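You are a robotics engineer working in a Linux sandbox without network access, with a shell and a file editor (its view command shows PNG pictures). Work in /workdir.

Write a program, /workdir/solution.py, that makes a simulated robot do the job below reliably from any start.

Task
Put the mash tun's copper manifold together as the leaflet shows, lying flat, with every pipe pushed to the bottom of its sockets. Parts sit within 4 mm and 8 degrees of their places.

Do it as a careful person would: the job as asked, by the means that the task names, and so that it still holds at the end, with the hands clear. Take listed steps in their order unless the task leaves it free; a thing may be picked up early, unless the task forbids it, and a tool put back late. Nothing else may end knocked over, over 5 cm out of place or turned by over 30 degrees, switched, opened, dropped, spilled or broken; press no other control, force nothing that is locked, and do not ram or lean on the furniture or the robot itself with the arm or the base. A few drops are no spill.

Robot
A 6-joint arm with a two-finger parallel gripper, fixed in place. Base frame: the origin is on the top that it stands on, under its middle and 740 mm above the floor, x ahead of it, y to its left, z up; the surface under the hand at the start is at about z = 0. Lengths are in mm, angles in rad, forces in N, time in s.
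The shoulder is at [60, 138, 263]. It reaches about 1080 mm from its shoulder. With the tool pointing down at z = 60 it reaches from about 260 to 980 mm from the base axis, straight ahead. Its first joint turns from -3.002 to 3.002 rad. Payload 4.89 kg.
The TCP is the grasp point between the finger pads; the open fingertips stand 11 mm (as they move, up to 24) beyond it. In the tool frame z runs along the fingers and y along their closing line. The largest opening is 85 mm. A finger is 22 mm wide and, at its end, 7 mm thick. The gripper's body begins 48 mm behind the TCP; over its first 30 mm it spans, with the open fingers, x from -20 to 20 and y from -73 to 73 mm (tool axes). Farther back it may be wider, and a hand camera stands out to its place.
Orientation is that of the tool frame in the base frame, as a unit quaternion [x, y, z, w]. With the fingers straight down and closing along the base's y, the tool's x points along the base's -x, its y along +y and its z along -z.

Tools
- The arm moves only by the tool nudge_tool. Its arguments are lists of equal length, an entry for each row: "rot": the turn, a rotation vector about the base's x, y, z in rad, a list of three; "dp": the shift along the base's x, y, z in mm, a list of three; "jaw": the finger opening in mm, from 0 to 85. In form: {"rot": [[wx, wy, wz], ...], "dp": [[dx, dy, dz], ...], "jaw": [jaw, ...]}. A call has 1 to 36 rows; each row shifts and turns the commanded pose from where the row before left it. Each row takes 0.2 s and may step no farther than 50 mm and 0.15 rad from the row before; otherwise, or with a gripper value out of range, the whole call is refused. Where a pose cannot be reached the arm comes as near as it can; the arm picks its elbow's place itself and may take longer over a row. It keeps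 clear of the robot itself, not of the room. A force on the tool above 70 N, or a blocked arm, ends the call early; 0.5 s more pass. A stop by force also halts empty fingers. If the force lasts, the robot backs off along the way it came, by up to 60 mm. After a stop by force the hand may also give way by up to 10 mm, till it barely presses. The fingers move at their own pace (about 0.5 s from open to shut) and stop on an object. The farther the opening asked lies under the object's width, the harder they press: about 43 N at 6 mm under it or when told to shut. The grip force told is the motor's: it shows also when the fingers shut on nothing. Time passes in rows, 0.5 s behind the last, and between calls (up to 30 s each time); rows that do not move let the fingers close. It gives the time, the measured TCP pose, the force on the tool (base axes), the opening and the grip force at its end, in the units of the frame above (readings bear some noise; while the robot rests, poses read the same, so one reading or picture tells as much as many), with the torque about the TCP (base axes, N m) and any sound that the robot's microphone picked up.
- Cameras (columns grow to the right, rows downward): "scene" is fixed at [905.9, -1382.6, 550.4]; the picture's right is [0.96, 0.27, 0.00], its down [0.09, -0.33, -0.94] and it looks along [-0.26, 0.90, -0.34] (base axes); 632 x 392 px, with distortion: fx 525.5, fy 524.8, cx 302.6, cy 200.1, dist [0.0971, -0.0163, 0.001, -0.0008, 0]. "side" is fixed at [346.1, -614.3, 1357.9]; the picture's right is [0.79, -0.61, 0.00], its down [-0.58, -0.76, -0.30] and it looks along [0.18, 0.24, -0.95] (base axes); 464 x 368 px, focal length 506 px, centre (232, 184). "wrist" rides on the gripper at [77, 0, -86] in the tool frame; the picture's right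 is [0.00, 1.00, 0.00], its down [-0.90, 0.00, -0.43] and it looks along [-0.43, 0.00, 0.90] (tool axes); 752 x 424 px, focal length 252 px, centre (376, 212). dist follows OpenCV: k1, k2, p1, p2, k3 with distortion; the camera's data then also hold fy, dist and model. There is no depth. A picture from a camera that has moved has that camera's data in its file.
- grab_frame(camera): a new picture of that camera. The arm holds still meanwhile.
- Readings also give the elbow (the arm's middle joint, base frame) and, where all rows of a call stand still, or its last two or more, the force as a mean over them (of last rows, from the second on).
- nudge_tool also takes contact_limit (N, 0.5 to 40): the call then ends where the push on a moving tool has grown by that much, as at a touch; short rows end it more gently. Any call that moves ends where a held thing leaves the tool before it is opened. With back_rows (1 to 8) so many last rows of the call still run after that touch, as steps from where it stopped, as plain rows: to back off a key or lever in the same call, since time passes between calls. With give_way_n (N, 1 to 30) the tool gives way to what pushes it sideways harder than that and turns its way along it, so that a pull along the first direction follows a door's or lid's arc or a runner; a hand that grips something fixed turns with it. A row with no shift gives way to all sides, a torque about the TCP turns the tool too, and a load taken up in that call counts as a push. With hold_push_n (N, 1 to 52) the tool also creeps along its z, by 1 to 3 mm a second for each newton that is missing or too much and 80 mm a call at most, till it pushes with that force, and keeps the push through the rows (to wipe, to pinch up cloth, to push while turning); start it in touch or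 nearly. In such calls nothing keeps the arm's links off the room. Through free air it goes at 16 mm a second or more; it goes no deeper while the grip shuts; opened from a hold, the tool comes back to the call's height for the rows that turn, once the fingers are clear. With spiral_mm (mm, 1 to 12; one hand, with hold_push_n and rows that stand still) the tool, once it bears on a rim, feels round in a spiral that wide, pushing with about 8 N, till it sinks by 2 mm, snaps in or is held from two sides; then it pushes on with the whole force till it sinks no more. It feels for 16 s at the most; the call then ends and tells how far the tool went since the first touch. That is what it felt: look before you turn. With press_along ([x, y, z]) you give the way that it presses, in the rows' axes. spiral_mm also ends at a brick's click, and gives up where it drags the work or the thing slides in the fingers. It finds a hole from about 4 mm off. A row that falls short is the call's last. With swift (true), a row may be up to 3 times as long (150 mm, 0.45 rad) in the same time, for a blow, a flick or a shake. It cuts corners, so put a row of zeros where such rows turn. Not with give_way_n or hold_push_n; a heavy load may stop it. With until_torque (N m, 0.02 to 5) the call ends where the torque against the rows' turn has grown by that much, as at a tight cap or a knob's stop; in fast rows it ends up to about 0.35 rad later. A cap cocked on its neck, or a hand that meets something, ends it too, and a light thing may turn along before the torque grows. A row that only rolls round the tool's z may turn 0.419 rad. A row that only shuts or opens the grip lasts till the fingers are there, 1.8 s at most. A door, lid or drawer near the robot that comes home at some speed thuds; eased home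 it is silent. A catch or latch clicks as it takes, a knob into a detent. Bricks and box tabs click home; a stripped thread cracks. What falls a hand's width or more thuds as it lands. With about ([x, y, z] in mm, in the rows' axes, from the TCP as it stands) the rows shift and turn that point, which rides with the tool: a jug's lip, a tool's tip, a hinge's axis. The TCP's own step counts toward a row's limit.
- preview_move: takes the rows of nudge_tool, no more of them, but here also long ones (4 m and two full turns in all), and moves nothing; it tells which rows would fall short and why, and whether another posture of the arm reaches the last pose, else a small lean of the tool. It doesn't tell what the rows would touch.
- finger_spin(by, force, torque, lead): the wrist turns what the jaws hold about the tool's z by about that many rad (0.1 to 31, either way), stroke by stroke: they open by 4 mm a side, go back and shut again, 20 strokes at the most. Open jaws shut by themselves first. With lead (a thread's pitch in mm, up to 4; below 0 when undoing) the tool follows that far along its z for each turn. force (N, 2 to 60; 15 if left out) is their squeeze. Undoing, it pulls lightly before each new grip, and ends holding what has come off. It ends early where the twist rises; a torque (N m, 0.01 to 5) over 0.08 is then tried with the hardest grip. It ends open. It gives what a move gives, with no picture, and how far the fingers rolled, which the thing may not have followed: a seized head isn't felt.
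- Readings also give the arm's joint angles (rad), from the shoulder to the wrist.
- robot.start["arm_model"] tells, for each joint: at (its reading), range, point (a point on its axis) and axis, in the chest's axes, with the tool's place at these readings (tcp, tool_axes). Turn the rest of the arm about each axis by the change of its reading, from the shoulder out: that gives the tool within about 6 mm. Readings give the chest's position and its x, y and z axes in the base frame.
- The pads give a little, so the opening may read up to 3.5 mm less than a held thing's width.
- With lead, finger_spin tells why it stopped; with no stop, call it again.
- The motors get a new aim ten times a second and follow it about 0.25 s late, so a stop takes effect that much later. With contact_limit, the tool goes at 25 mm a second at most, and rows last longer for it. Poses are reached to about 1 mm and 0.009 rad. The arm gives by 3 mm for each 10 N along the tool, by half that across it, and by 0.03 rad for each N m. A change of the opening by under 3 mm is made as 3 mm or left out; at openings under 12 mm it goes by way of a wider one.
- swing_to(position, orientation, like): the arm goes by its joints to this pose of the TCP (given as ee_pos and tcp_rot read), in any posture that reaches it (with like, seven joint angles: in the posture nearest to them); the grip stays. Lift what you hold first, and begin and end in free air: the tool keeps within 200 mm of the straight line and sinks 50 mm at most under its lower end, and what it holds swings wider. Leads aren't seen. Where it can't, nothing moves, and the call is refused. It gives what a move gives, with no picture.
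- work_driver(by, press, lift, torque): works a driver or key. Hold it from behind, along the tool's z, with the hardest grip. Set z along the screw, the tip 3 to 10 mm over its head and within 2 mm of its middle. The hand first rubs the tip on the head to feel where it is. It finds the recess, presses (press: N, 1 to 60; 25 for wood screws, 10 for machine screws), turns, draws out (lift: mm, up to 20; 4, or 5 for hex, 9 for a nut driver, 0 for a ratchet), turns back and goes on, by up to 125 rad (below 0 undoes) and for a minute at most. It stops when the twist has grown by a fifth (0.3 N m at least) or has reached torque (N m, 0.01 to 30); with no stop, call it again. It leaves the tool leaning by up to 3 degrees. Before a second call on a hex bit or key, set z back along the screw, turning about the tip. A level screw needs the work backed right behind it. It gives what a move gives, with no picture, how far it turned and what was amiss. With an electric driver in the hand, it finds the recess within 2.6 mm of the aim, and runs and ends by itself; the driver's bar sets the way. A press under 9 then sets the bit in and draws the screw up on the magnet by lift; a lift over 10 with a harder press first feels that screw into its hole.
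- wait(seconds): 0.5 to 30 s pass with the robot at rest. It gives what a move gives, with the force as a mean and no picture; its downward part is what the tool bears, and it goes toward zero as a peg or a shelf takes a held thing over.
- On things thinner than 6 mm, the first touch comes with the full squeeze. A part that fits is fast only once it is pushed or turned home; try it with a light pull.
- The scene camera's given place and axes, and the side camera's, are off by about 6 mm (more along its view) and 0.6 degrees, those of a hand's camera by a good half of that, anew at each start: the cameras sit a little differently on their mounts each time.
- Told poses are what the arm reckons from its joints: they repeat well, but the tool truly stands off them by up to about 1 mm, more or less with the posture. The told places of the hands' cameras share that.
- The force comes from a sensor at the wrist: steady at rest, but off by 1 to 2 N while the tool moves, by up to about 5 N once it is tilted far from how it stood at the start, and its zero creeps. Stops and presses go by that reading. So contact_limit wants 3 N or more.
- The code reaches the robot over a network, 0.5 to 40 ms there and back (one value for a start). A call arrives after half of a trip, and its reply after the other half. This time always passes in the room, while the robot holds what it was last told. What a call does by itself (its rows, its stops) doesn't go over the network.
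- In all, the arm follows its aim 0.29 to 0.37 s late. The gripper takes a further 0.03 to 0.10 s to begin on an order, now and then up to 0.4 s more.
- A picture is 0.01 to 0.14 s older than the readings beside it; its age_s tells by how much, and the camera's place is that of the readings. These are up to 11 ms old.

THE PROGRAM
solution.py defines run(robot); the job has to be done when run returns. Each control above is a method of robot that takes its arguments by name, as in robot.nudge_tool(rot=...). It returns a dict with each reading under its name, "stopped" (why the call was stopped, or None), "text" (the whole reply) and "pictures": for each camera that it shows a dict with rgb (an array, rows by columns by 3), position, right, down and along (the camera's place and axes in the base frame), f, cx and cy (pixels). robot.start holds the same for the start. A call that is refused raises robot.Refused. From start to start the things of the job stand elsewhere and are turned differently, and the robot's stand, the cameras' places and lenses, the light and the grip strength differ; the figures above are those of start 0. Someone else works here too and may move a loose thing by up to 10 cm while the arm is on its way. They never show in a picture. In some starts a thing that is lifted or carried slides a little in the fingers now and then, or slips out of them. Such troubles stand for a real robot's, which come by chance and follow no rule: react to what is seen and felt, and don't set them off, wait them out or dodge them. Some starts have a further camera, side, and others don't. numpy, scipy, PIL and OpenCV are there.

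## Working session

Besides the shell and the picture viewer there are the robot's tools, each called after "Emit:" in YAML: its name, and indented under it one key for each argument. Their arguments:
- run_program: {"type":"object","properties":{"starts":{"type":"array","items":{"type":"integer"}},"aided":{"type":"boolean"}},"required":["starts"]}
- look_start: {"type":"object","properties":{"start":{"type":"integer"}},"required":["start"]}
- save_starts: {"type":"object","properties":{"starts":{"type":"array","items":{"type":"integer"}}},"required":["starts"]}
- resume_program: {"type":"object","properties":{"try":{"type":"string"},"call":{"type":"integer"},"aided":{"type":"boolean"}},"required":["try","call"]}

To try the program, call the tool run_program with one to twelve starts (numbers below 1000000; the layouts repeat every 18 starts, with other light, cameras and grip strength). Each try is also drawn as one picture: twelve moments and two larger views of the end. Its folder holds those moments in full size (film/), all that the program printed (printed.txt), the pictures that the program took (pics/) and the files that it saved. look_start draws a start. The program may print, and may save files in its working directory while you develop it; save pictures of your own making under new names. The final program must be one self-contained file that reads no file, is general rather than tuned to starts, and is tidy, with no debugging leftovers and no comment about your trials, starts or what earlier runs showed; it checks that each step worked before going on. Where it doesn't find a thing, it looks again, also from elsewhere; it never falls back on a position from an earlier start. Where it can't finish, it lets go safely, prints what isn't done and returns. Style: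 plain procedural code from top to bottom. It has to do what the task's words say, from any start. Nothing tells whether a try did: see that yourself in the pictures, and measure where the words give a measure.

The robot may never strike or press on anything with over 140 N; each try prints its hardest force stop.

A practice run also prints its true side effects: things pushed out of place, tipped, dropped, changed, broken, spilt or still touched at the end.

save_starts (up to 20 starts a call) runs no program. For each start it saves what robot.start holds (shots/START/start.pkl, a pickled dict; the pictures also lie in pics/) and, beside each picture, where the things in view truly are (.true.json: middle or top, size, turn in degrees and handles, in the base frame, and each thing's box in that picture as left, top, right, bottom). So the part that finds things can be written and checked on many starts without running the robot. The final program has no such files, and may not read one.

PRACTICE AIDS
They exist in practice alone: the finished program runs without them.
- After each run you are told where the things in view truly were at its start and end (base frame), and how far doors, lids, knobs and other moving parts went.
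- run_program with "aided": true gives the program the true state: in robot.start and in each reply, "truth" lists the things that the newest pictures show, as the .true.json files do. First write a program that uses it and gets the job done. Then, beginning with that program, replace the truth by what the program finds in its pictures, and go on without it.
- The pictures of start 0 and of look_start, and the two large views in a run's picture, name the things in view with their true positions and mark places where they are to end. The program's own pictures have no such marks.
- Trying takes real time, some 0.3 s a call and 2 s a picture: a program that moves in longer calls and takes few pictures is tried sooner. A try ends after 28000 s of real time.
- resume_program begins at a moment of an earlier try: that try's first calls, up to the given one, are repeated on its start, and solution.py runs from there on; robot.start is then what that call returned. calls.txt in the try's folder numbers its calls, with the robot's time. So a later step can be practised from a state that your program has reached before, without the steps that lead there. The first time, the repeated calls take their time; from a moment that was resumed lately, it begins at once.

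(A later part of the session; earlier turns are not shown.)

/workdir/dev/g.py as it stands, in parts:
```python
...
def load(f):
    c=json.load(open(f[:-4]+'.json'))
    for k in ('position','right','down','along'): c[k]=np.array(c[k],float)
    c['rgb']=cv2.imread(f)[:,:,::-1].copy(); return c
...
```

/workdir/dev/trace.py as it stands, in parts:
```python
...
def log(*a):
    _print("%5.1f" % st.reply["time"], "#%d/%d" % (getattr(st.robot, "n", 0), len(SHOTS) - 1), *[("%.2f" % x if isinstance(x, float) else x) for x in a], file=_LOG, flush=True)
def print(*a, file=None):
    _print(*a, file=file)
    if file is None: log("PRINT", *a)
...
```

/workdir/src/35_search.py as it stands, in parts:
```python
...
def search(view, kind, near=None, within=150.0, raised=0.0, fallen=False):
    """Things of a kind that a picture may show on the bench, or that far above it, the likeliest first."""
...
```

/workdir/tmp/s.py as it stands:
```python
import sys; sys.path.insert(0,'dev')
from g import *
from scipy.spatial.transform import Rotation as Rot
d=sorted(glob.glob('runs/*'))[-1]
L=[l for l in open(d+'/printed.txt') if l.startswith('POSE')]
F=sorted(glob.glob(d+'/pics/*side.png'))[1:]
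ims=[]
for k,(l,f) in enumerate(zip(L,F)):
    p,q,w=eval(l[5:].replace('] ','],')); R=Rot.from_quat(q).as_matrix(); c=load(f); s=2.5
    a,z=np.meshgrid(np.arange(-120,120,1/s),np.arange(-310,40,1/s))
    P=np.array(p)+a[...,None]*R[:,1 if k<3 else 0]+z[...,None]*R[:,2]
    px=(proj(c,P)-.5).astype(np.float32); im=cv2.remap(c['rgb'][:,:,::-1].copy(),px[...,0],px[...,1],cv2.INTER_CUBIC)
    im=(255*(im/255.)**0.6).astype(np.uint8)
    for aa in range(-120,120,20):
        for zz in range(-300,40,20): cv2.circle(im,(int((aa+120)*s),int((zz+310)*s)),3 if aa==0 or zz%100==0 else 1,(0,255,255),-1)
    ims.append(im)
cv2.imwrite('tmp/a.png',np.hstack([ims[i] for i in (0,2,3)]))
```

```bash
cd /workdir; ls runs | tail -8; cat dev/odd.sh dev/t.sh dev/p.sh; cat dev/e.py; cat dev/score.py; grep -n "" runs/027_start25/log.txt | cut -c1-330 | sed -n 1,200p | grep -E "press|over|devi|poke" 
```

```text
024_start28
024_start34
025_start23
026_start23
027_start19
027_start20
027_start23
027_start25
#!/bin/bash
# the unusual lines of the logs of runs with this prefix
for d in /workdir/runs/$1*; do echo "== $(basename $d)"; grep -E "PRINT|unseen|missed|poked|dragged|raked|found again|DROP|STOP (reach|.*blocked)|Trace|Error|lowered gap ([5-9]|[0-9][0-9])|pressed ([1-9])|deviations.* [1-9]$|examined.* 0\.[0-6]" $d/log.txt | grep -v "The manifold is" | sed 's/  */ /g; s/\[ /[/g; s/ \]/]/g; s/PRINT Setback: the/!!/; s/out of the fingers//' | cut -c1-${2:-130}; done
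#!/bin/bash
d=$(ls -d /workdir/runs/*/ | sort | tail -1); [ -n "$3" ] && d=/workdir/runs/$3; awk -v a=$1 -v b=$2 '$1>=a && $1<=b' $d/trace.txt | tr -s ' ' | cut -c1-220
#!/bin/bash
# p.sh [run-prefix] [grep pattern] [width]
d=$(ls -d /workdir/runs/${1:-}*_start* 2>/dev/null| tail -1); [ -d /workdir/runs/$1 -a -n "$1" ] && d=/workdir/runs/$1
echo $d; grep -E "${2:-.}" $d/log.txt | sed 's/  */ /g; s/\[ /[/g; s/ \]/]/g' | cut -c1-${3:-170}
def _f(f): return '/workdir/'+(f if '/' in f else 'src/%s.py'%f)
def sub(f, a, b, n=1):
    f=_f(f)
    s=open(f).read(); assert s.count(a)>=1, (f,a); assert n==0 or s.count(a)==1,(f,a,s.count(a)); open(f,'w').write(s.replace(a,b))
def between(f, a, b, new):
    f=_f(f)
    s=open(f).read(); i=s.index(a); j=s.index(b,i+1) if b else len(s); open(f,'w').write(s[:i]+new+s[j:])
# score.py RUNPREFIX : compares the last aided truth with the ideal manifold, lists troubles
import pickle,glob,numpy as np,sys,re
def score(T):
    tee=[x for x in T if x['name']=='four-way tee']
    if not tee: return 'no tee'
    U=np.array([1,-1,0])/2**.5; V=np.array([1,1,0])/2**.5; Z=np.array([0,0,1.])
    o=np.array(tee[0]['centre'],float)-8.5*U-8.5*Z
    ideal={'short pipe':[(0,42,0),(0,-42,0)],'elbow':[(8.5,75.5,0),(8.5,-75.5,0)],'drilled pipe':[(92,v,0) for v in(-84,0,84)],'stop end':[(164,v,0) for v in(-84,0,84)],'riser pipe':[(0,0,64.5)],'hose tail':[(0,0,125)]}
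    worst=(0,)
    for k,L in ideal.items():
        for q in L:
            E=[np.array([(np.array(x['centre'])-o)@a for a in (U,V,Z)])-q for x in T if x['name']==k]
            e=min(E,key=np.linalg.norm) if E else np.array([99.,0,0])
            worst=max(worst,(np.linalg.norm(e),k,tuple(e.round(1).tolist())))
    return 'worst %.1f %s %s tee yaw %s'%(*worst,tee[0]['yaw'])
if __name__=='__main__':
  for d in sorted(glob.glob('/workdir/runs/%s*_start*'%sys.argv[1])):
    try: D=pickle.load(open(d+'/log.pkl','rb'))
    except Exception as e: print(d,e); continue
    L=open(d+'/log.txt').read()
    T={}
    for s in D['shots'][-3:]:
        for x in s.get('truth') or []: T[(x['name'],tuple(x['centre']))]=x
    n=int(d.split('start')[-1])
    print(d.split('/')[-1],'L%d'%(n%18),'%.0fs'%D['shots'][-1]['time'],score(list(T.values())),{k:L.count(k) for k in('SLIP','missed','stroke','dragged','poked','ruled','Setback','Traceback','Not done') if k in L},
          'retries',len(re.findall('push gap',L))-8,len(re.findall('pressed',L))-6,len(re.findall('lowered',L))-2)
50:266.9 #183/47 over tee[ 92.6 -35.4  13. ]89.5 0.76/0.91/0.4 true[110.6 -36.   13.5] y-91 t90; elbow[  91.6 -119.3   13. ]87.9 0.89/0.88/0.1 true[  92.5 -119.7   13. ] y88 t0;
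64:349.6 #235/61 over tee[ 92.4 -35.6  13. ]89.2 0.72/0.92/0.3 true[110.6 -36.   13.5] y-91 t90; elbow[  91.5 -119.4   13. ]88.3 0.84/0.91/0.2 true[  92.5 -119.8   13. ] y88 t0;
80:413.0 #282/72   pressed 0.24 F [ 3.9  0.1 -0.6] true[103.5 -38.7  13.5] y-90 t90 true[179.2 -39.5  13. ] y90 t90
86:443.8 #304/75   pressed -0.31 F [ 4.3  0.6 -0.1] true[  87.1 -124.2   13. ] y89 t0 true[ 178.3 -123.7   14. ] y90 t90
92:473.8 #326/78   pressed -0.84 F [2.9 0.8 2.4] true[75.9 42.6 18. ] y10 t15 true[179.3  46.8  11. ] y90 t90
101:522.7 #361/83   pressed -1.08 F [ 1.3  0.5 -0.9] true[101.4 -43.   15.5] y-86 t92 true[249.9 -39.6  13. ] y90 t90
107:552.8 #383/86   pressed -0.11 F [ 5.6 -0.2  0.1] true[  86.4 -129.1   13. ] y90 t0 true[ 251.2 -123.    13. ] y90 t90
113:583.8 #405/89   pressed -1.02 F [ 2.   1.4 -0.1] true[74.5 42.6 18. ] y12 t14 true[250.   45.2  13. ] y90 t90
114:596.0 #414/92 over tee[ 84.  -45.1  13. ]94.7 0.67/0.84/-0.0 true[101.4 -43.   15.5] y-86 t92; elbow[  86.9 -128.3   13. ]91.7 0.93/0.88/-0.0 true[  87.4 -128.8   13. ] y90 t0; elbow[86.  46.2 13. ]-4.2 unseen true[75.2 43.3 18. ] y11 t14; stop [249.7 -37.5  13. ]-179.8 0.90/0.68/-0.3 true[249.9 -38.2  13. ] y91 t90; stop [ 
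115:596.0 #414/92 deviations [-2.  -0.8  0. ] [ 0.9 -0.1  0. ] [0.  6.6 0. ] [-0.   6.8  0. ] [1.3 5.6 0. ] [0.8 7.  0. ] 4
116:604.9 #417/92 poked elbow[86.  38.9 13. ]-4.2 [ 0.  -7.3  0. ] [0.4 2.1 0.1] true[76.6 37.6 17. ] y7 t13
117:617.7 #422/92 poked stop [249.7 -44.3  13. ]-179.8 [ 0.  -6.8  0. ] [0.  0.7 0. ] true[249.9 -43.9  13. ] y90 t90
118:626.2 #427/92 poked stop [ 251.1 -128.2   13. ]-179.7 [ 0.  -5.6  0. ] [-0.3  0.3  0. ] true[ 251.9 -128.    13. ] y91 t90
119:639.0 #432/92 poked stop [250.7  39.6  13. ]179.8 [ 0. -7.  0.] [ 0.   1.1 -0.2] true[254.9  38.9  13. ] y90 t90
120:653.8 #441/95 over tee[ 84.8 -49.6  13. ]93.6 0.72/0.86/-0.0 true[102.1 -48.1  14.5] y-87 t92; elbow[  88.3 -132.4   13. ]92.9 0.92/0.89/0.0 true[  88.2 -132.5   13. ] y92 t0; elbow[76.3 39.  13. ]0.9 0.51/0.82/-0.1 true[77.3 36.9 17. ] y8 t12; stop [249.9 -42.8  13. ]-179.8 0.79/0.79/-0.1 true[249.9 -43.9  13. ] y90 t90; st
121:653.8 #441/95 deviations [-1.1 -1.2  0. ] [ 2.3 -0.1  0. ] [-9.7  3.9  0. ] [0.  5.6 0. ] [2.3 5.  0. ] [4.5 4.7 0. ] 7
122:662.2 #444/95 poked elbow[76.3 34.4 13. ]0.9 [ 0.  -4.6  0. ] [ 1.3  3.  -0.2] true[78.  34.8 17. ] y8 t12
123:672.4 #449/95 poked elbow[87.  34.4 13. ]0.9 [10.7 -0.   0. ] [-0.3  0.6 -0.5] true[85.1 33.3 15. ] y3 t7
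124:682.9 #454/95 poked stop [249.9 -48.4  13. ]-179.8 [ 0.  -5.6  0. ] [ 0.5  1.3 -0.6] true[250.6 -48.8  13. ] y91 t90
126:693.2 #459/95 poked stop [ 249.2 -127.4   13. ]-179.7 [-3.  0.  0.] [ 2.6  0.1 -0.8] true[ 250.4 -128.    13. ] y92 t90
127:702.6 #464/95 poked stop [ 249.2 -132.4   13. ]-179.7 [ 0. -5.  0.] [-0.4  0.3 -0.5] true[ 251.1 -132.9   13. ] y90 t90
129:715.6 #469/95 poked stop [254.5  39.8  13. ]179.8 [-5.2  0.   0. ] [0.8 0.8 0.9] true[264.8  38.9  13. ] y91 t90
130:725.0 #474/95 poked stop [254.5  35.1  13. ]179.8 [ 0.  -4.7  0. ] [ 0.2  1.5 -0.9] true[266.2  34.6  13. ] y89 t90
131:739.7 #483/98 over tee[ 86.2 -50.8  13. ]91.2 0.84/0.90/0.0 true[104.2 -50.6  13.5] y-89 t91; elbow[  86.5 -135.1   13. ]91.2 0.95/0.90/-0.1 true[  86.6 -135.    13. ] y90 t0; elbow[84.3 34.2 13. ]1.8 0.82/0.85/0.0 true[84.9 33.2 14. ] y3 t4; stop [250.8 -48.2  13. ]-179.8 0.83/0.75/-0.1 true[250.6 -48.8  13. ] y91 t90; stop
132:739.7 #483/98 deviations [ 0.3 -0.   0. ] [ 0.6 -0.3  0. ] [-1.6  1.1  0. ] [0.9 2.7 0. ] [0.9 2.8 0. ] [15.2  1.8  0. ] 3
133:747.9 #486/98 poked stop [250.8 -50.8  13. ]-179.8 [ 0.  -2.7  0. ] [0.2 1.1 0. ] true[251.3 -50.9  13. ] y90 t90
134:756.1 #491/98 poked stop [ 250.8 -134.8   13. ]-179.7 [ 0.  -2.8  0. ] [ 0.6  1.1 -0.7] true[ 251.1 -134.4   13. ] y90 t90
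135:772.9 #497/98 poked stop [249.2  35.   13. ]179.8 [-15.9   0.    0. ] [2.7 0.4 0.1] true[249.3  34.6  13. ] y90 t90
136:790.5 #507/101 over tee[ 86.6 -51.   13. ]90.8 0.93/0.91/-0.0 true[104.2 -50.6  13.5] y-89 t90; elbow[  86.5 -135.4   13. ]91.1 0.92/0.84/-0.1 true[  86.6 -135.    13. ] y90 t0; elbow[86.  33.8 13. ]0.7 0.94/0.91/-0.1 true[86.5 33.4 13. ] y1 t0; stop [251.3 -49.9  13. ]-179.8 0.88/0.69/-0.3 true[251.3 -50.9  13. ] y90 t90; s
137:790.5 #507/101 deviations [ 0.7 -0.   0. ] [ 0.5 -0.5  0. ] [0.1 0.8 0. ] [1.3 1.1 0. ] [1. 1. 0.] [0.1 2.4 0. ] 0
148:839.1 #541/108 over tee[ 87.1 -50.3  13. ]90.2 0.85/0.88/0.1 true[104.2 -50.7  13.5] y-90 t90; elbow[  86.3 -135.3   13. ]90.6 0.93/0.83/-0.2 true[  86.5 -135.    13. ] y90 t0; elbow[85.8 33.9 13. ]1.0 0.94/0.90/-0.2 true[86.4 33.3 13. ] y1 t0; stop [251.7 -49.8  13. ]-179.8 0.92/0.70/-0.2 true[252.  -50.2  13. ] y90 t90; st
149:839.1 #541/108 deviations [ 1.2 -0.   0. ] [ 0.3 -1.1  0. ] [-0.1  0.2  0. ] [1.7 0.5 0. ] [ 1.  -0.1  0. ] [0.4 1.6 0. ] [ 1.  -0.5  1. ] 0
```

```bash
cd /workdir; grep -n "pressed" runs/027_start*/log.txt | cut -c1-200; grep -n "askew" runs/027_start20/log.txt
```

```text
runs/027_start19/log.txt:58:306.0 #209/45   pressed -0.02 F [ 6.1 -0.1  0.4] true[ 86.2 -38.1  13.5] y90 t0 true[178.1 -38.1  13. ] y90 t90
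runs/027_start19/log.txt:65:337.2 #231/48   pressed -0.08 F [ 3.7 -0.1  0. ] true[  86.9 -123.6   13. ] y89 t1 true[ 178.8 -122.2   13. ] y-90 t90
runs/027_start19/log.txt:71:367.2 #253/51   pressed -0.13 F [4.6 1.2 0.2] true[87.7 46.8 13. ] y-0 t0 true[178.9  46.1  13. ] y-90 t90
runs/027_start19/log.txt:80:417.7 #288/56   pressed -0.21 F [ 2.9 -0.8  1.1] true[ 86.9 -38.8  13.5] y90 t0 true[251.  -37.4  14. ] y90 t90
runs/027_start19/log.txt:86:448.7 #310/59   pressed -0.66 F [ 2.9  0.5 -0.1] true[  87.6 -122.9   13. ] y89 t0 true[ 251.  -123.7   13. ] y90 t90
runs/027_start19/log.txt:92:480.1 #332/62   pressed -0.63 F [1.5 0.4 0.8] true[87.7 46.8 13. ] y-0 t0 true[251.  46.  13.] y90 t90
runs/027_start20/log.txt:76:403.4 #275/68   pressed -0.07 F [ 4.5 -0.6  0.1] true[ 85.7 -37.7  13.5] y90 t0 true[177.6 -37.8  13. ] y90 t90
runs/027_start20/log.txt:82:435.4 #297/71   pressed -0.42 F [ 5.3 -0.1  0.3] true[  86.4 -123.3   13. ] y90 t1 true[ 177.5 -122.7   13. ] y90 t90
runs/027_start20/log.txt:88:466.7 #319/74   pressed 0.17 F [ 2.1  0.4 -1.5] true[86.5 47.8 13.1] y-89 t180 true[177.7  47.   13. ] y-90 t90
runs/027_start20/log.txt:97:516.5 #354/79   pressed -0.08 F [1.  0.8 0.3] true[ 85.7 -37.7  13.5] y90 t0 true[249.8 -36.5  13. ] y90 t90
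runs/027_start20/log.txt:103:546.1 #376/82   pressed -0.29 F [0.3 0.8 0. ] true[  86.4 -123.3   13. ] y90 t0 true[ 250.4 -122.1   13. ] y90 t90
runs/027_start20/log.txt:112:595.5 #410/87   pressed -0.13 F [3.  0.8 0.2] true[86.5 47.8 13.1] y-90 t180 true[249.9  46.9  13. ] y91 t90
runs/027_start23/log.txt:64:331.9 #230/50   pressed -0.43 F [ 3.4 -0.6 -0.7] true[ 85.7 -34.4  13.5] y90 t0 true[177.7 -34.6  13. ] y90 t90
runs/027_start23/log.txt:70:362.6 #252/53   pressed -0.92 F [1.9 0.6 3.6] true[  86.2 -118.5   13. ] y-1 t178 true[ 178.2 -117.3   13. ] y-89 t90
runs/027_start23/log.txt:76:393.3 #274/56   pressed -0.51 F [ 2.6 -0.2 -1.3] true[86.6 52.5 13. ] y-0 t0 true[177.8  51.7  13. ] y-90 t90
runs/027_start23/log.txt:85:441.6 #309/61   pressed -0.45 F [ 1.9 -0.4  0.1] true[ 85.7 -33.   13.5] y90 t0 true[250.5 -35.4  13. ] y90 t90
runs/027_start23/log.txt:91:470.6 #331/64   pressed -0.68 F [ 0.8 -0.6  0.1] true[  86.2 -118.5   13. ] y-1 t180 true[ 249.7 -118.2   13. ] y90 t90
runs/027_start23/log.txt:97:500.9 #353/67   pressed -0.18 F [ 2.1 -0.   0.2] true[86.6 52.5 13. ] y-0 t0 true[250.   51.6  13. ] y91 t90
runs/027_start25/log.txt:80:413.0 #282/72   pressed 0.24 F [ 3.9  0.1 -0.6] true[103.5 -38.7  13.5] y-90 t90 true[179.2 -39.5  13. ] y90 t90
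runs/027_start25/log.txt:86:443.8 #304/75   pressed -0.31 F [ 4.3  0.6 -0.1] true[  87.1 -124.2   13. ] y89 t0 true[ 178.3 -123.7   14. ] y90 t90
runs/027_start25/log.txt:92:473.8 #326/78   pressed -0.84 F [2.9 0.8 2.4] true[75.9 42.6 18. ] y10 t15 true[179.3  46.8  11. ] y90 t90
runs/027_start25/log.txt:101:522.7 #361/83   pressed -1.08 F [ 1.3  0.5 -0.9] true[101.4 -43.   15.5] y-86 t92 true[249.9 -39.6  13. ] y90 t90
runs/027_start25/log.txt:107:552.8 #383/86   pressed -0.11 F [ 5.6 -0.2  0.1] true[  86.4 -129.1   13. ] y90 t0 true[ 251.2 -123.    13. ] y90 t90
runs/027_start25/log.txt:113:583.8 #405/89   pressed -1.02 F [ 2.   1.4 -0.1] true[74.5 42.6 18. ] y12 t14 true[250.   45.2  13. ] y90 t90
28:149.8 #105/24 PRINT Setback: the elbow sits askew in the fingers
```

```bash
cd /workdir; dev/t.sh 310 330 027_start25; sed -n 87,93p runs/027_start25/log.txt | cut -c1-220; echo; dev/t.sh 92 106 027_start20; sed -n 22,30p runs/027_start20/log.txt | cut -c1-200
```

```text
310 453.1 2 dp [ -0.2 0. -38.2] -> [-50.3 37.8 68.4] h-90 l0 F [0.6 0.6 0.7] jaw 33/32.6 g0 {'contact_limit': 12} 
311 455.1 1 dp [ 0. 0. -32.] -> [-50.3 37.9 35.5] h-90 l0 F [-0.3 0.6 0.3] jaw 33/32.6 g0 {'contact_limit': 8} 
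312 456.1 1 dp [0. 0. 0.] -> [-50.1 37.9 35.7] h-90 l0 F [1.1 0.8 0.4] jaw 13/21.5 g25 
313 457.2 2 dp [ 0. 0. 14.] -> [-50.6 37.8 49.5] h-90 l0 F [ 0.6 -0.1 -2. ] jaw 13/21.5 g25 
314 462.1 21 dp [223.7 7.8 -3.8] -> [173.6 46.3 45.4] h-0 l0 F [ 0.5 0.6 -0.7] jaw 13/21.5 g25 
315 look 77
316 463.2 1 dp [ 3. -0.7 -6.9] -> [176.7 44.9 39.1] h-0 l0 F [ 0.4 -0. 0.1] jaw 13/21.5 g25 {'contact_limit': 8} 
317 464.2 1 dp [ 0. 0. -7.5] -> [176.8 45.1 31.2] h-0 l0 F [ 0.3 0.3 -0.7] jaw 13/21.5 g25 {'contact_limit': 4} 
318 465.2 1 dp [0. 0. 0.] -> [176.9 45.3 31.4] h0 l0 F [ 0.1 -0.2 0.2] jaw 28/28.9 g0 
319 466.1 1 dp [-0.3 0.3 -2.2] -> [176.3 46.1 29.1] h0 l0 F [ 0.5 -0.1 -0.4] jaw 28/28.9 g0 
320 467.2 1 dp [0. 0. 0.] -> [176.2 46.1 29.3] h0 l0 F [ 0.3 -0.7 -0.1] jaw 13/21.8 g25 
321 468.0 1 dp [-0.4 -0.1 2.1] -> [176.2 45.9 31.5] h1 l0 F [-0.2 -0.2 -1.5] jaw 13/21.8 g25 
322 look 78
323 469.0 1 dp [-6.2 -5.4 0. ] -> [170. 39.9 31. ] h-4 l0 F [ 0.2 0.4 -1.4] jaw 13/21.8 g25 
324 469.9 1 dp [-5.5 0.4 0. ] -> [164.1 40.8 30.9] h-4 l0 F [ 1.4 0.6 -1.3] jaw 13/21.8 g25 
325 471.8 6 dp [-8.4 0.5 0.1] -> [156.5 41.6 32. ] h-4 l0 F [ 2.3 1.3 -0.3] jaw 13/21.8 g26 {'contact_limit': 7} 
326 473.8 7 dp [-16.3 4.7 0. ] -> [139.8 46.1 31.9] h0 l0 F [2.9 0.8 2.4] jaw 13/21.8 g25 {'contact_limit': 7} 
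327 475.3 1 dp [0. 0. 0.] -> [139.6 46.2 31.7] h0 l0 F [ 0.6 0.3 -0.2] jaw 27/26.6 g0 
328 476.5 3 dp [ 0. 0. 45.] -> [139.5 46.2 76. ] h0 l0 F [0.4 1.2 0.1] jaw 27/26.6 g0 
329 479.0 8 dp [ -89.4 -167.8 27.9] -> [ 49.1 -121.8 104.1] h-0 l0 F [0.1 1.3 0.4] jaw 27/26.6 g0 
330 480.1 1 dp [0. 0. 0.] -> [ 50. -121.1 104.1] h-0 l0 F [0.4 1.1 0.1] jaw 31/30.7 g0 
450.9 #309/76 see drill[-50.1  -0.   17. ]90.0 0.96/0.95/-0.1 true[-49.9   0.4  17. ] y-0 t90 lean 0 cost -1.8
462.1 #315/77   hold 0.94/0.93/-0.1 [0.5 0.2 1.1] [-0.  0. -0.]
462.1 #315/77 base elbow[90.  46.1 13. ]-3.9 0.79/0.92/-0.0 true[90.7 46.  13. ] y-5 t0
468.0 #322/78   hold 0.84/0.92/-0.2 [0.7 0.6 0. ] [ 0.   0.  -0.1]
468.0 #322/78 base elbow[90.2 46.2 13. ]-4.2 0.82/0.92/-0.0 true[90.8 46.1 13. ] y-5 t0
473.8 #326/78   pressed -0.84 F [2.9 0.8 2.4] true[75.9 42.6 18. ] y10 t15 true[179.3  46.8  11. ] y90 t90
480.1 #331/79 see stop [  50.  -120.8   19. ]89.9 0.87/0.91/0.4 true[  50.3 -121.3   19. ] y-0 t90 lean 0 cost 1.2

92 look 22
93 135.1 2 dp [ -0.6 -0.6 -38.2] -> [308. -41.8 58.2] h-6 l0 F [-0.1 0.6 -0.6] jaw 54/54.4 g0 {'contact_limit': 12} 
94 137.1 1 dp [ 0. 0. -32.] -> [308.2 -41.7 26.2] h-6 l0 F [-0.7 0.3 -0.4] jaw 54/54.4 g0 {'contact_limit': 8} 
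95 138.8 1 dp [0. 0. 0.] -> [308.2 -41.7 26.2] h-6 l0 F [-0.2 0.5 -0.1] jaw 34/42.9 g41 
96 139.9 2 dp [ 0. 0. 14.] -> [307.9 -41.7 40.1] h-6 l0 F [-0.3 0.7 -0.6] jaw 34/42.9 g41 
97 143.8 16 dp [-195.5 -106.7 2.1] -> [ 112.7 -147.9 42.2] h-90 l0 F [ 0.3 0.7 -0.5] jaw 34/42.9 g42 
98 look 23
99 145.0 1 dp [-0.1 -2. -8.2] -> [ 113.2 -150.2 35.9] h-90 l1 F [-1.4 1. 3.8] jaw 34/42.9 g41 {'contact_limit': 8} 
100 145.9 1 dp [ 0. 0. -7.5] -> [ 113.2 -150.2 35.5] h-90 l1 F [-0.6 0.1 -0.4] jaw 34/42.9 g41 {'contact_limit': 4} stopped in row 1: the force on the tool changed by as much as was asked; the commanded pose now lies on 
101 147.0 1 dp [0. 0. 0.] -> [ 113.1 -150.3 35.8] h-90 l1 F [-0.3 0.6 0. ] jaw 50/49.6 g0 
102 147.9 1 dp [ 1.2 0.2 -5.3] -> [ 114.2 -150.5 30.4] h-90 l0 F [ 0.3 0.4 -0.5] jaw 50/49.6 g0 
103 149.0 1 dp [0. 0. 0.] -> [ 114.2 -150.5 30.5] h-90 l0 F [0.4 0.5 0.1] jaw 34/42.9 g34 
104 149.8 1 dp [-10.4 -0.5 0.1] -> [ 104.2 -150.8 30.7] h-90 l0 F [ 0.6 0.4 -0.3] jaw 34/42.9 g34 
105 look 24
106 154.1 17 dp [ 45.5 -175.1 18.1] -> [ 149.5 -325.4 48.4] h-14 l0 F [-0.1 1. -0.4] jaw 34/42.9 g33 
125.3 #87/21   push gap 0.02 F [ 0.2  0.9 -0.4] tee[ 93.9 -36.5  13. ]90.1 0.91/0.89/0.4 true[ 93.5 -37.   13.5] y90 t0 true[94.2  4.7 13. ] y1 t90
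132.8 #92/22 see elbow[310.5 -51.3  13. ]173.7 0.95/0.92/-0.1 true[310.3 -52.3  13. ] y174 t0 lean 0 cost -2.4
143.8 #98/23   hold 0.76/0.95/-0.0 [ 0.3  0.8 -0.1] [-0.1  1.   0. ]
143.8 #98/23 base short[ 95.  -80.   11.8]90.2 0.99/0.93/-0.1 true[ 94.1 -80.2  12. ] y163 t88
145.9 #100/23 STOP stopped in row 1: the force on the tool chang
149.8 #105/24   hold unseen [ 0.  0. -0.] [ 0. -0.  0.]
149.8 #105/24 PRINT Setback: the elbow sits askew in the fingers
154.1 #107/25   hold unseen [0. 0. 0.] [ 0.  0. -0.]
156.6 #109/25 STOP stopped in row 1: the force on the tool chang
```

```bash
cd /workdir; cat > tmp/t30.py <<'E'
import pickle,numpy as np,sys
np.set_printoptions(precision=1,suppress=True,linewidth=200)
D=pickle.load(open('runs/%s/log.pkl'%sys.argv[1],'rb'))
b=D['things'][0]
B=lambda p:(np.array(p,float)-b[1])@b[2]
for n in map(int,sys.argv[2:]):
    s=D['shots'][n]
    print('shot',n,'tcp',B(s['pose'][0]))
    for x in s['truth'] or []:
        q=B(x['centre'])
        if np.linalg.norm((q-B(s['pose'][0]))[:2])<170: print('   ',x['name'],q,'yaw',x['yaw']+45,'tilt',x['tilt'])
E
python3 tmp/t30.py 027_start20 22 23 24; cat tmp/v1.py; python3 tmp/v1.py 027_start20 23,24 1
```

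```text
shot 22 tcp [308.9 -41.9  96.7]
    elbow [302.8 -42.9  13. ] yaw 174.0 tilt 0
shot 23 tcp [ 112.7 -147.9   42.2]
    four-way tee [102.7 -37.8  22. ] yaw 90.0 tilt 0
    stop end [ -50.9 -121.7   19. ] yaw 0.0 tilt 90
    stop end [  -0.7 -122.5   19. ] yaw 0.0 tilt 90
    drilled pipe [48.3 -0.2 17. ] yaw 0.0 tilt 90
    stop end [  49.5 -121.8   19. ] yaw 0.0 tilt 90
    short pipe [ 94.1 -80.2  12. ] yaw 163.0 tilt 88
    elbow [ 189.4 -238.    13. ] yaw -122.0 tilt 0
    short pipe [93.5  5.4 12. ] yaw -19.0 tilt 92
    elbow [ 111.7 -144.5   29. ] yaw 87.0 tilt 0
shot 24 tcp [ 104.2 -150.8   30.7]
    four-way tee [102.7 -37.8  22. ] yaw 90.0 tilt 0
    stop end [ -50.9 -121.7   19. ] yaw 0.0 tilt 90
    stop end [  -0.7 -122.5   19. ] yaw 0.0 tilt 90
    drilled pipe [48.3 -0.2 17. ] yaw 0.0 tilt 90
    stop end [  49.5 -121.8   19. ] yaw 0.0 tilt 90
    short pipe [ 94.1 -80.2  12. ] yaw 163.0 tilt 88
    elbow [ 189.4 -238.    13. ] yaw -122.0 tilt 0
    short pipe [93.5  5.4 12. ] yaw -19.0 tilt 92
    elbow [ 103.3 -148.8   20. ] yaw 89.0 tilt 51
exec(open('/workdir/dev/h.py').read())
run_=sys.argv[1]; idx=[int(a) for a in sys.argv[2].split(',')]
D=pickle.load(open(f'/workdir/runs/{run_}/log.pkl','rb')); n=len(D['shots']); idx=[i%n for i in idx]
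views,D=loadrun(run_,which=idx)
ims=[]
for v in views:
    st.things=mkthings(v.shot['things'])
    ims.append(draw(v,[t for t in st.things if t.kind!='leaflet' and not t.lost and np.linalg.norm(t.p-v.p)<450],s=1))
sheet(ims,min(2,len(ims)),s=float(sys.argv[3]) if len(sys.argv)>3 else 1.0); print(n,[v.shot['time'] for v in views])
98 [143.8, 149.8]
```

View /workdir/tmp/a.png

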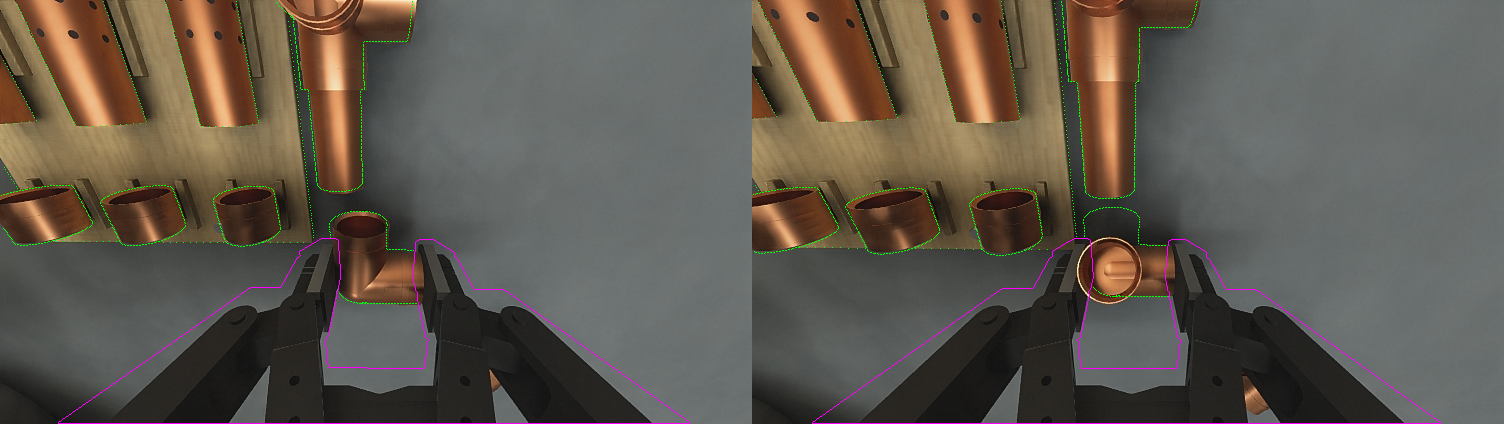

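```bash
cd /workdir; grep -h "pressed" runs/0*/log.txt | wc -l; grep "pressed" runs/0*/log.txt | python3 -c "
import sys,re
for l in sys.stdin:
    m=re.findall(r'true\[([^\]]*)\] y(-?\d+) t(\d+)',l)
    if not m: continue
    p=[float(x) for x in m[0][0].split()]
    left=float(re.search(r'pressed (\S+)',l).group(1))
    if p[2]>14.2 or left>1 or p[0]<84: print(l.strip()[5:170])
"; grep -h "push gap" runs/02*/log.txt | awk '{print $5}' | sort -n | awk '{printf "%s ",$1}' | fold -w 200
```

```text
93
020_start9/log.txt:454.7 #302/68   pressed -0.69 F [2.4 0.4 0.2] true[83.8 45.7 13. ] y1 t0 true[175.9  46.2  12. ] y90 t90
020_start9/log.txt:560.5 #381/79   pressed -0.28 F [ 5.2 -0.3  0.3] true[83.8 45.7 13. ] y1 t0 true[248.7  44.3  14. ] y91 t90
022_start6/log.txt:873.0 #601/140   pressed 18.00 F [ 0.4 -0.1  0.7] true[98.2 46.4 18. ] y-87 t175 true[267.6  48.3  13. ] y91 t90
022_start6/log.txt:885.2 #614/142   pressed 12.38 F [ 1.3 -0.1  0.7] true[95.9 47.2 18. ] y-86 t176 true[262.   49.7  14. ] y92 t89
022_start6/log.txt:897.7 #627/144   pressed 12.25 F [ 1.3 -0.6  0.5] true[95.9 47.2 18. ] y-86 t176 true[262.   51.1  14. ] y91 t90
022_start6/log.txt:941.7 #660/151   pressed -1.24 F [0.8 0.1 0.5] true[99.  46.9 17. ] y-88 t176 true[249.2  46.9  13. ] y-90 t90
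023_start12/log.txt:837.7 #585/143   pressed 18.57 F [ 1.3 -0.8  0.8] true[  85.1 -119.7   14. ] y89 t1 true[ 268.3 -120.5   14. ] y-90 t90
023_start12/log.txt:850.1 #598/145   pressed 18.38 F [ 0.8 -0.8  0.2] true[  85.1 -119.7   14. ] y89 t1 true[ 268.3 -120.5   14. ] y-90 t90
023_start12/log.txt:862.5 #611/147   pressed 18.46 F [ 0.7 -1.1  1.4] true[  85.1 -119.7   14. ] y88 t2 true[ 267.6 -121.2   13. ] y-91 t90
023_start3/log.txt:548.8 #397/94   pressed 19.90 F [ 0.8 -0.2  1. ] true[ 86.4 -39.6  13.5] y90 t0 true[271.6 -36.9  10. ] y-101 t1
023_start3/log.txt:560.8 #410/96   pressed 19.95 F [ 0.4 -0.4  0.9] true[ 86.4 -39.6  13.5] y90 t0 true[272.3 -37.6  10. ] y-101 t1
023_start3/log.txt:572.9 #423/98   pressed 19.12 F [ 1.6 -0.4  0.4] true[ 86.4 -39.6  13.5] y90 t0 true[272.3 -37.6  10. ] y-101 t1
023_start3/log.txt:614.7 #455/105   pressed 20.02 F [-0.2 -0.4  0.3] true[ 86.4 -39.6  13.5] y90 t0 true[272.3 -37.6  11. ] y76 t0
023_start3/log.txt:627.0 #468/107   pressed 19.66 F [ 0.2 -1.2 -0.6] true[ 86.4 -39.6  13.5] y90 t0 true[272.3 -37.6  11. ] y76 t0
023_start3/log.txt:639.1 #481/109   pressed 19.59 F [ 0.4 -0.6 -0.1] true[ 86.4 -39.6  13.5] y90 t0 true[272.3 -37.6  11. ] y76 t0
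024_start23/log.txt:656.1 #450/104   pressed 6.60 F [ 0.4 -0.6 -0.1] true[85.5 49.7 13.9] y2 t2 true[250.2  50.   14. ] y90 t91
024_start34/log.txt:518.1 #373/75   pressed 18.29 F [0.4 0.1 0.8] true[86.3 51.3 14.1] y1 t2 true[268.7  52.4  13. ] y91 t90
024_start34/log.txt:530.5 #386/77   pressed 19.85 F [0.8 0.2 0.1] true[86.3 51.3 13.1] y1 t1 true[268.7  52.4  14. ] y90 t89
024_start34/log.txt:543.5 #399/79   pressed 18.91 F [ 1.3  0.1 -0.3] true[86.3 51.3 14.1] y2 t3 true[268.7  52.4  14. ] y90 t90
027_start25/log.txt:473.8 #326/78   pressed -0.84 F [2.9 0.8 2.4] true[75.9 42.6 18. ] y10 t15 true[179.3  46.8  11. ] y90 t90
027_start25/log.txt:522.7 #361/83   pressed -1.08 F [ 1.3  0.5 -0.9] true[101.4 -43.   15.5] y-86 t92 true[249.9 -39.6  13. ] y90 t90
027_start25/log.txt:583.8 #405/89   pressed -1.02 F [ 2.   1.4 -0.1] true[74.5 42.6 18. ] y12 t14 true[250.   45.2  13. ] y90 t90
-4.38 -1.60 -1.54 -1.52 -1.36 -1.29 -1.10 -0.85 -0.83 -0.82 -0.80 -0.71 -0.51 -0.49 -0.26 -0.21 -0.21 -0.19 -0.11 -0.10 -0.10 -0.00 0.00 0.01 0.02 0.04 0.05 0.08 0.09 0.10 0.11 0.12 0.13 0.13 0.15 0.1
5 0.16 0.16 0.16 0.16 0.17 0.21 0.22 0.28 0.34 0.34 0.36 0.39 0.44 0.46 0.48 0.49 0.58 0.60 0.64 0.67 0.68 0.77 0.81 0.81 0.93 1.12 1.50 6.90 8.37 10.13 10.41 10.44 10.54 10.67 10.72 10.74 10.75 10.76
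 10.76 10.79 10.81 10.88 10.90 10.96 10.97 11.06 11.10 11.14 11.20 11.22 11.24 11.25 11.28 11.33 11.35 11.36 11.42 11.45 11.53 11.57 11.58 11.59 11.64 11.66 11.70 11.71 11.74 11.78 11.78 11.78 11.84 1
1.88 11.89 11.93 11.98 11.99 12.11 12.29 12.36 12.37 12.44 12.45 12.57 12.60 12.67 12.84 12.85 12.88 12.90 13.09 13.22 13.59 13.59 13.59 14.37 14.68 14.76 14.79 16.57 
```

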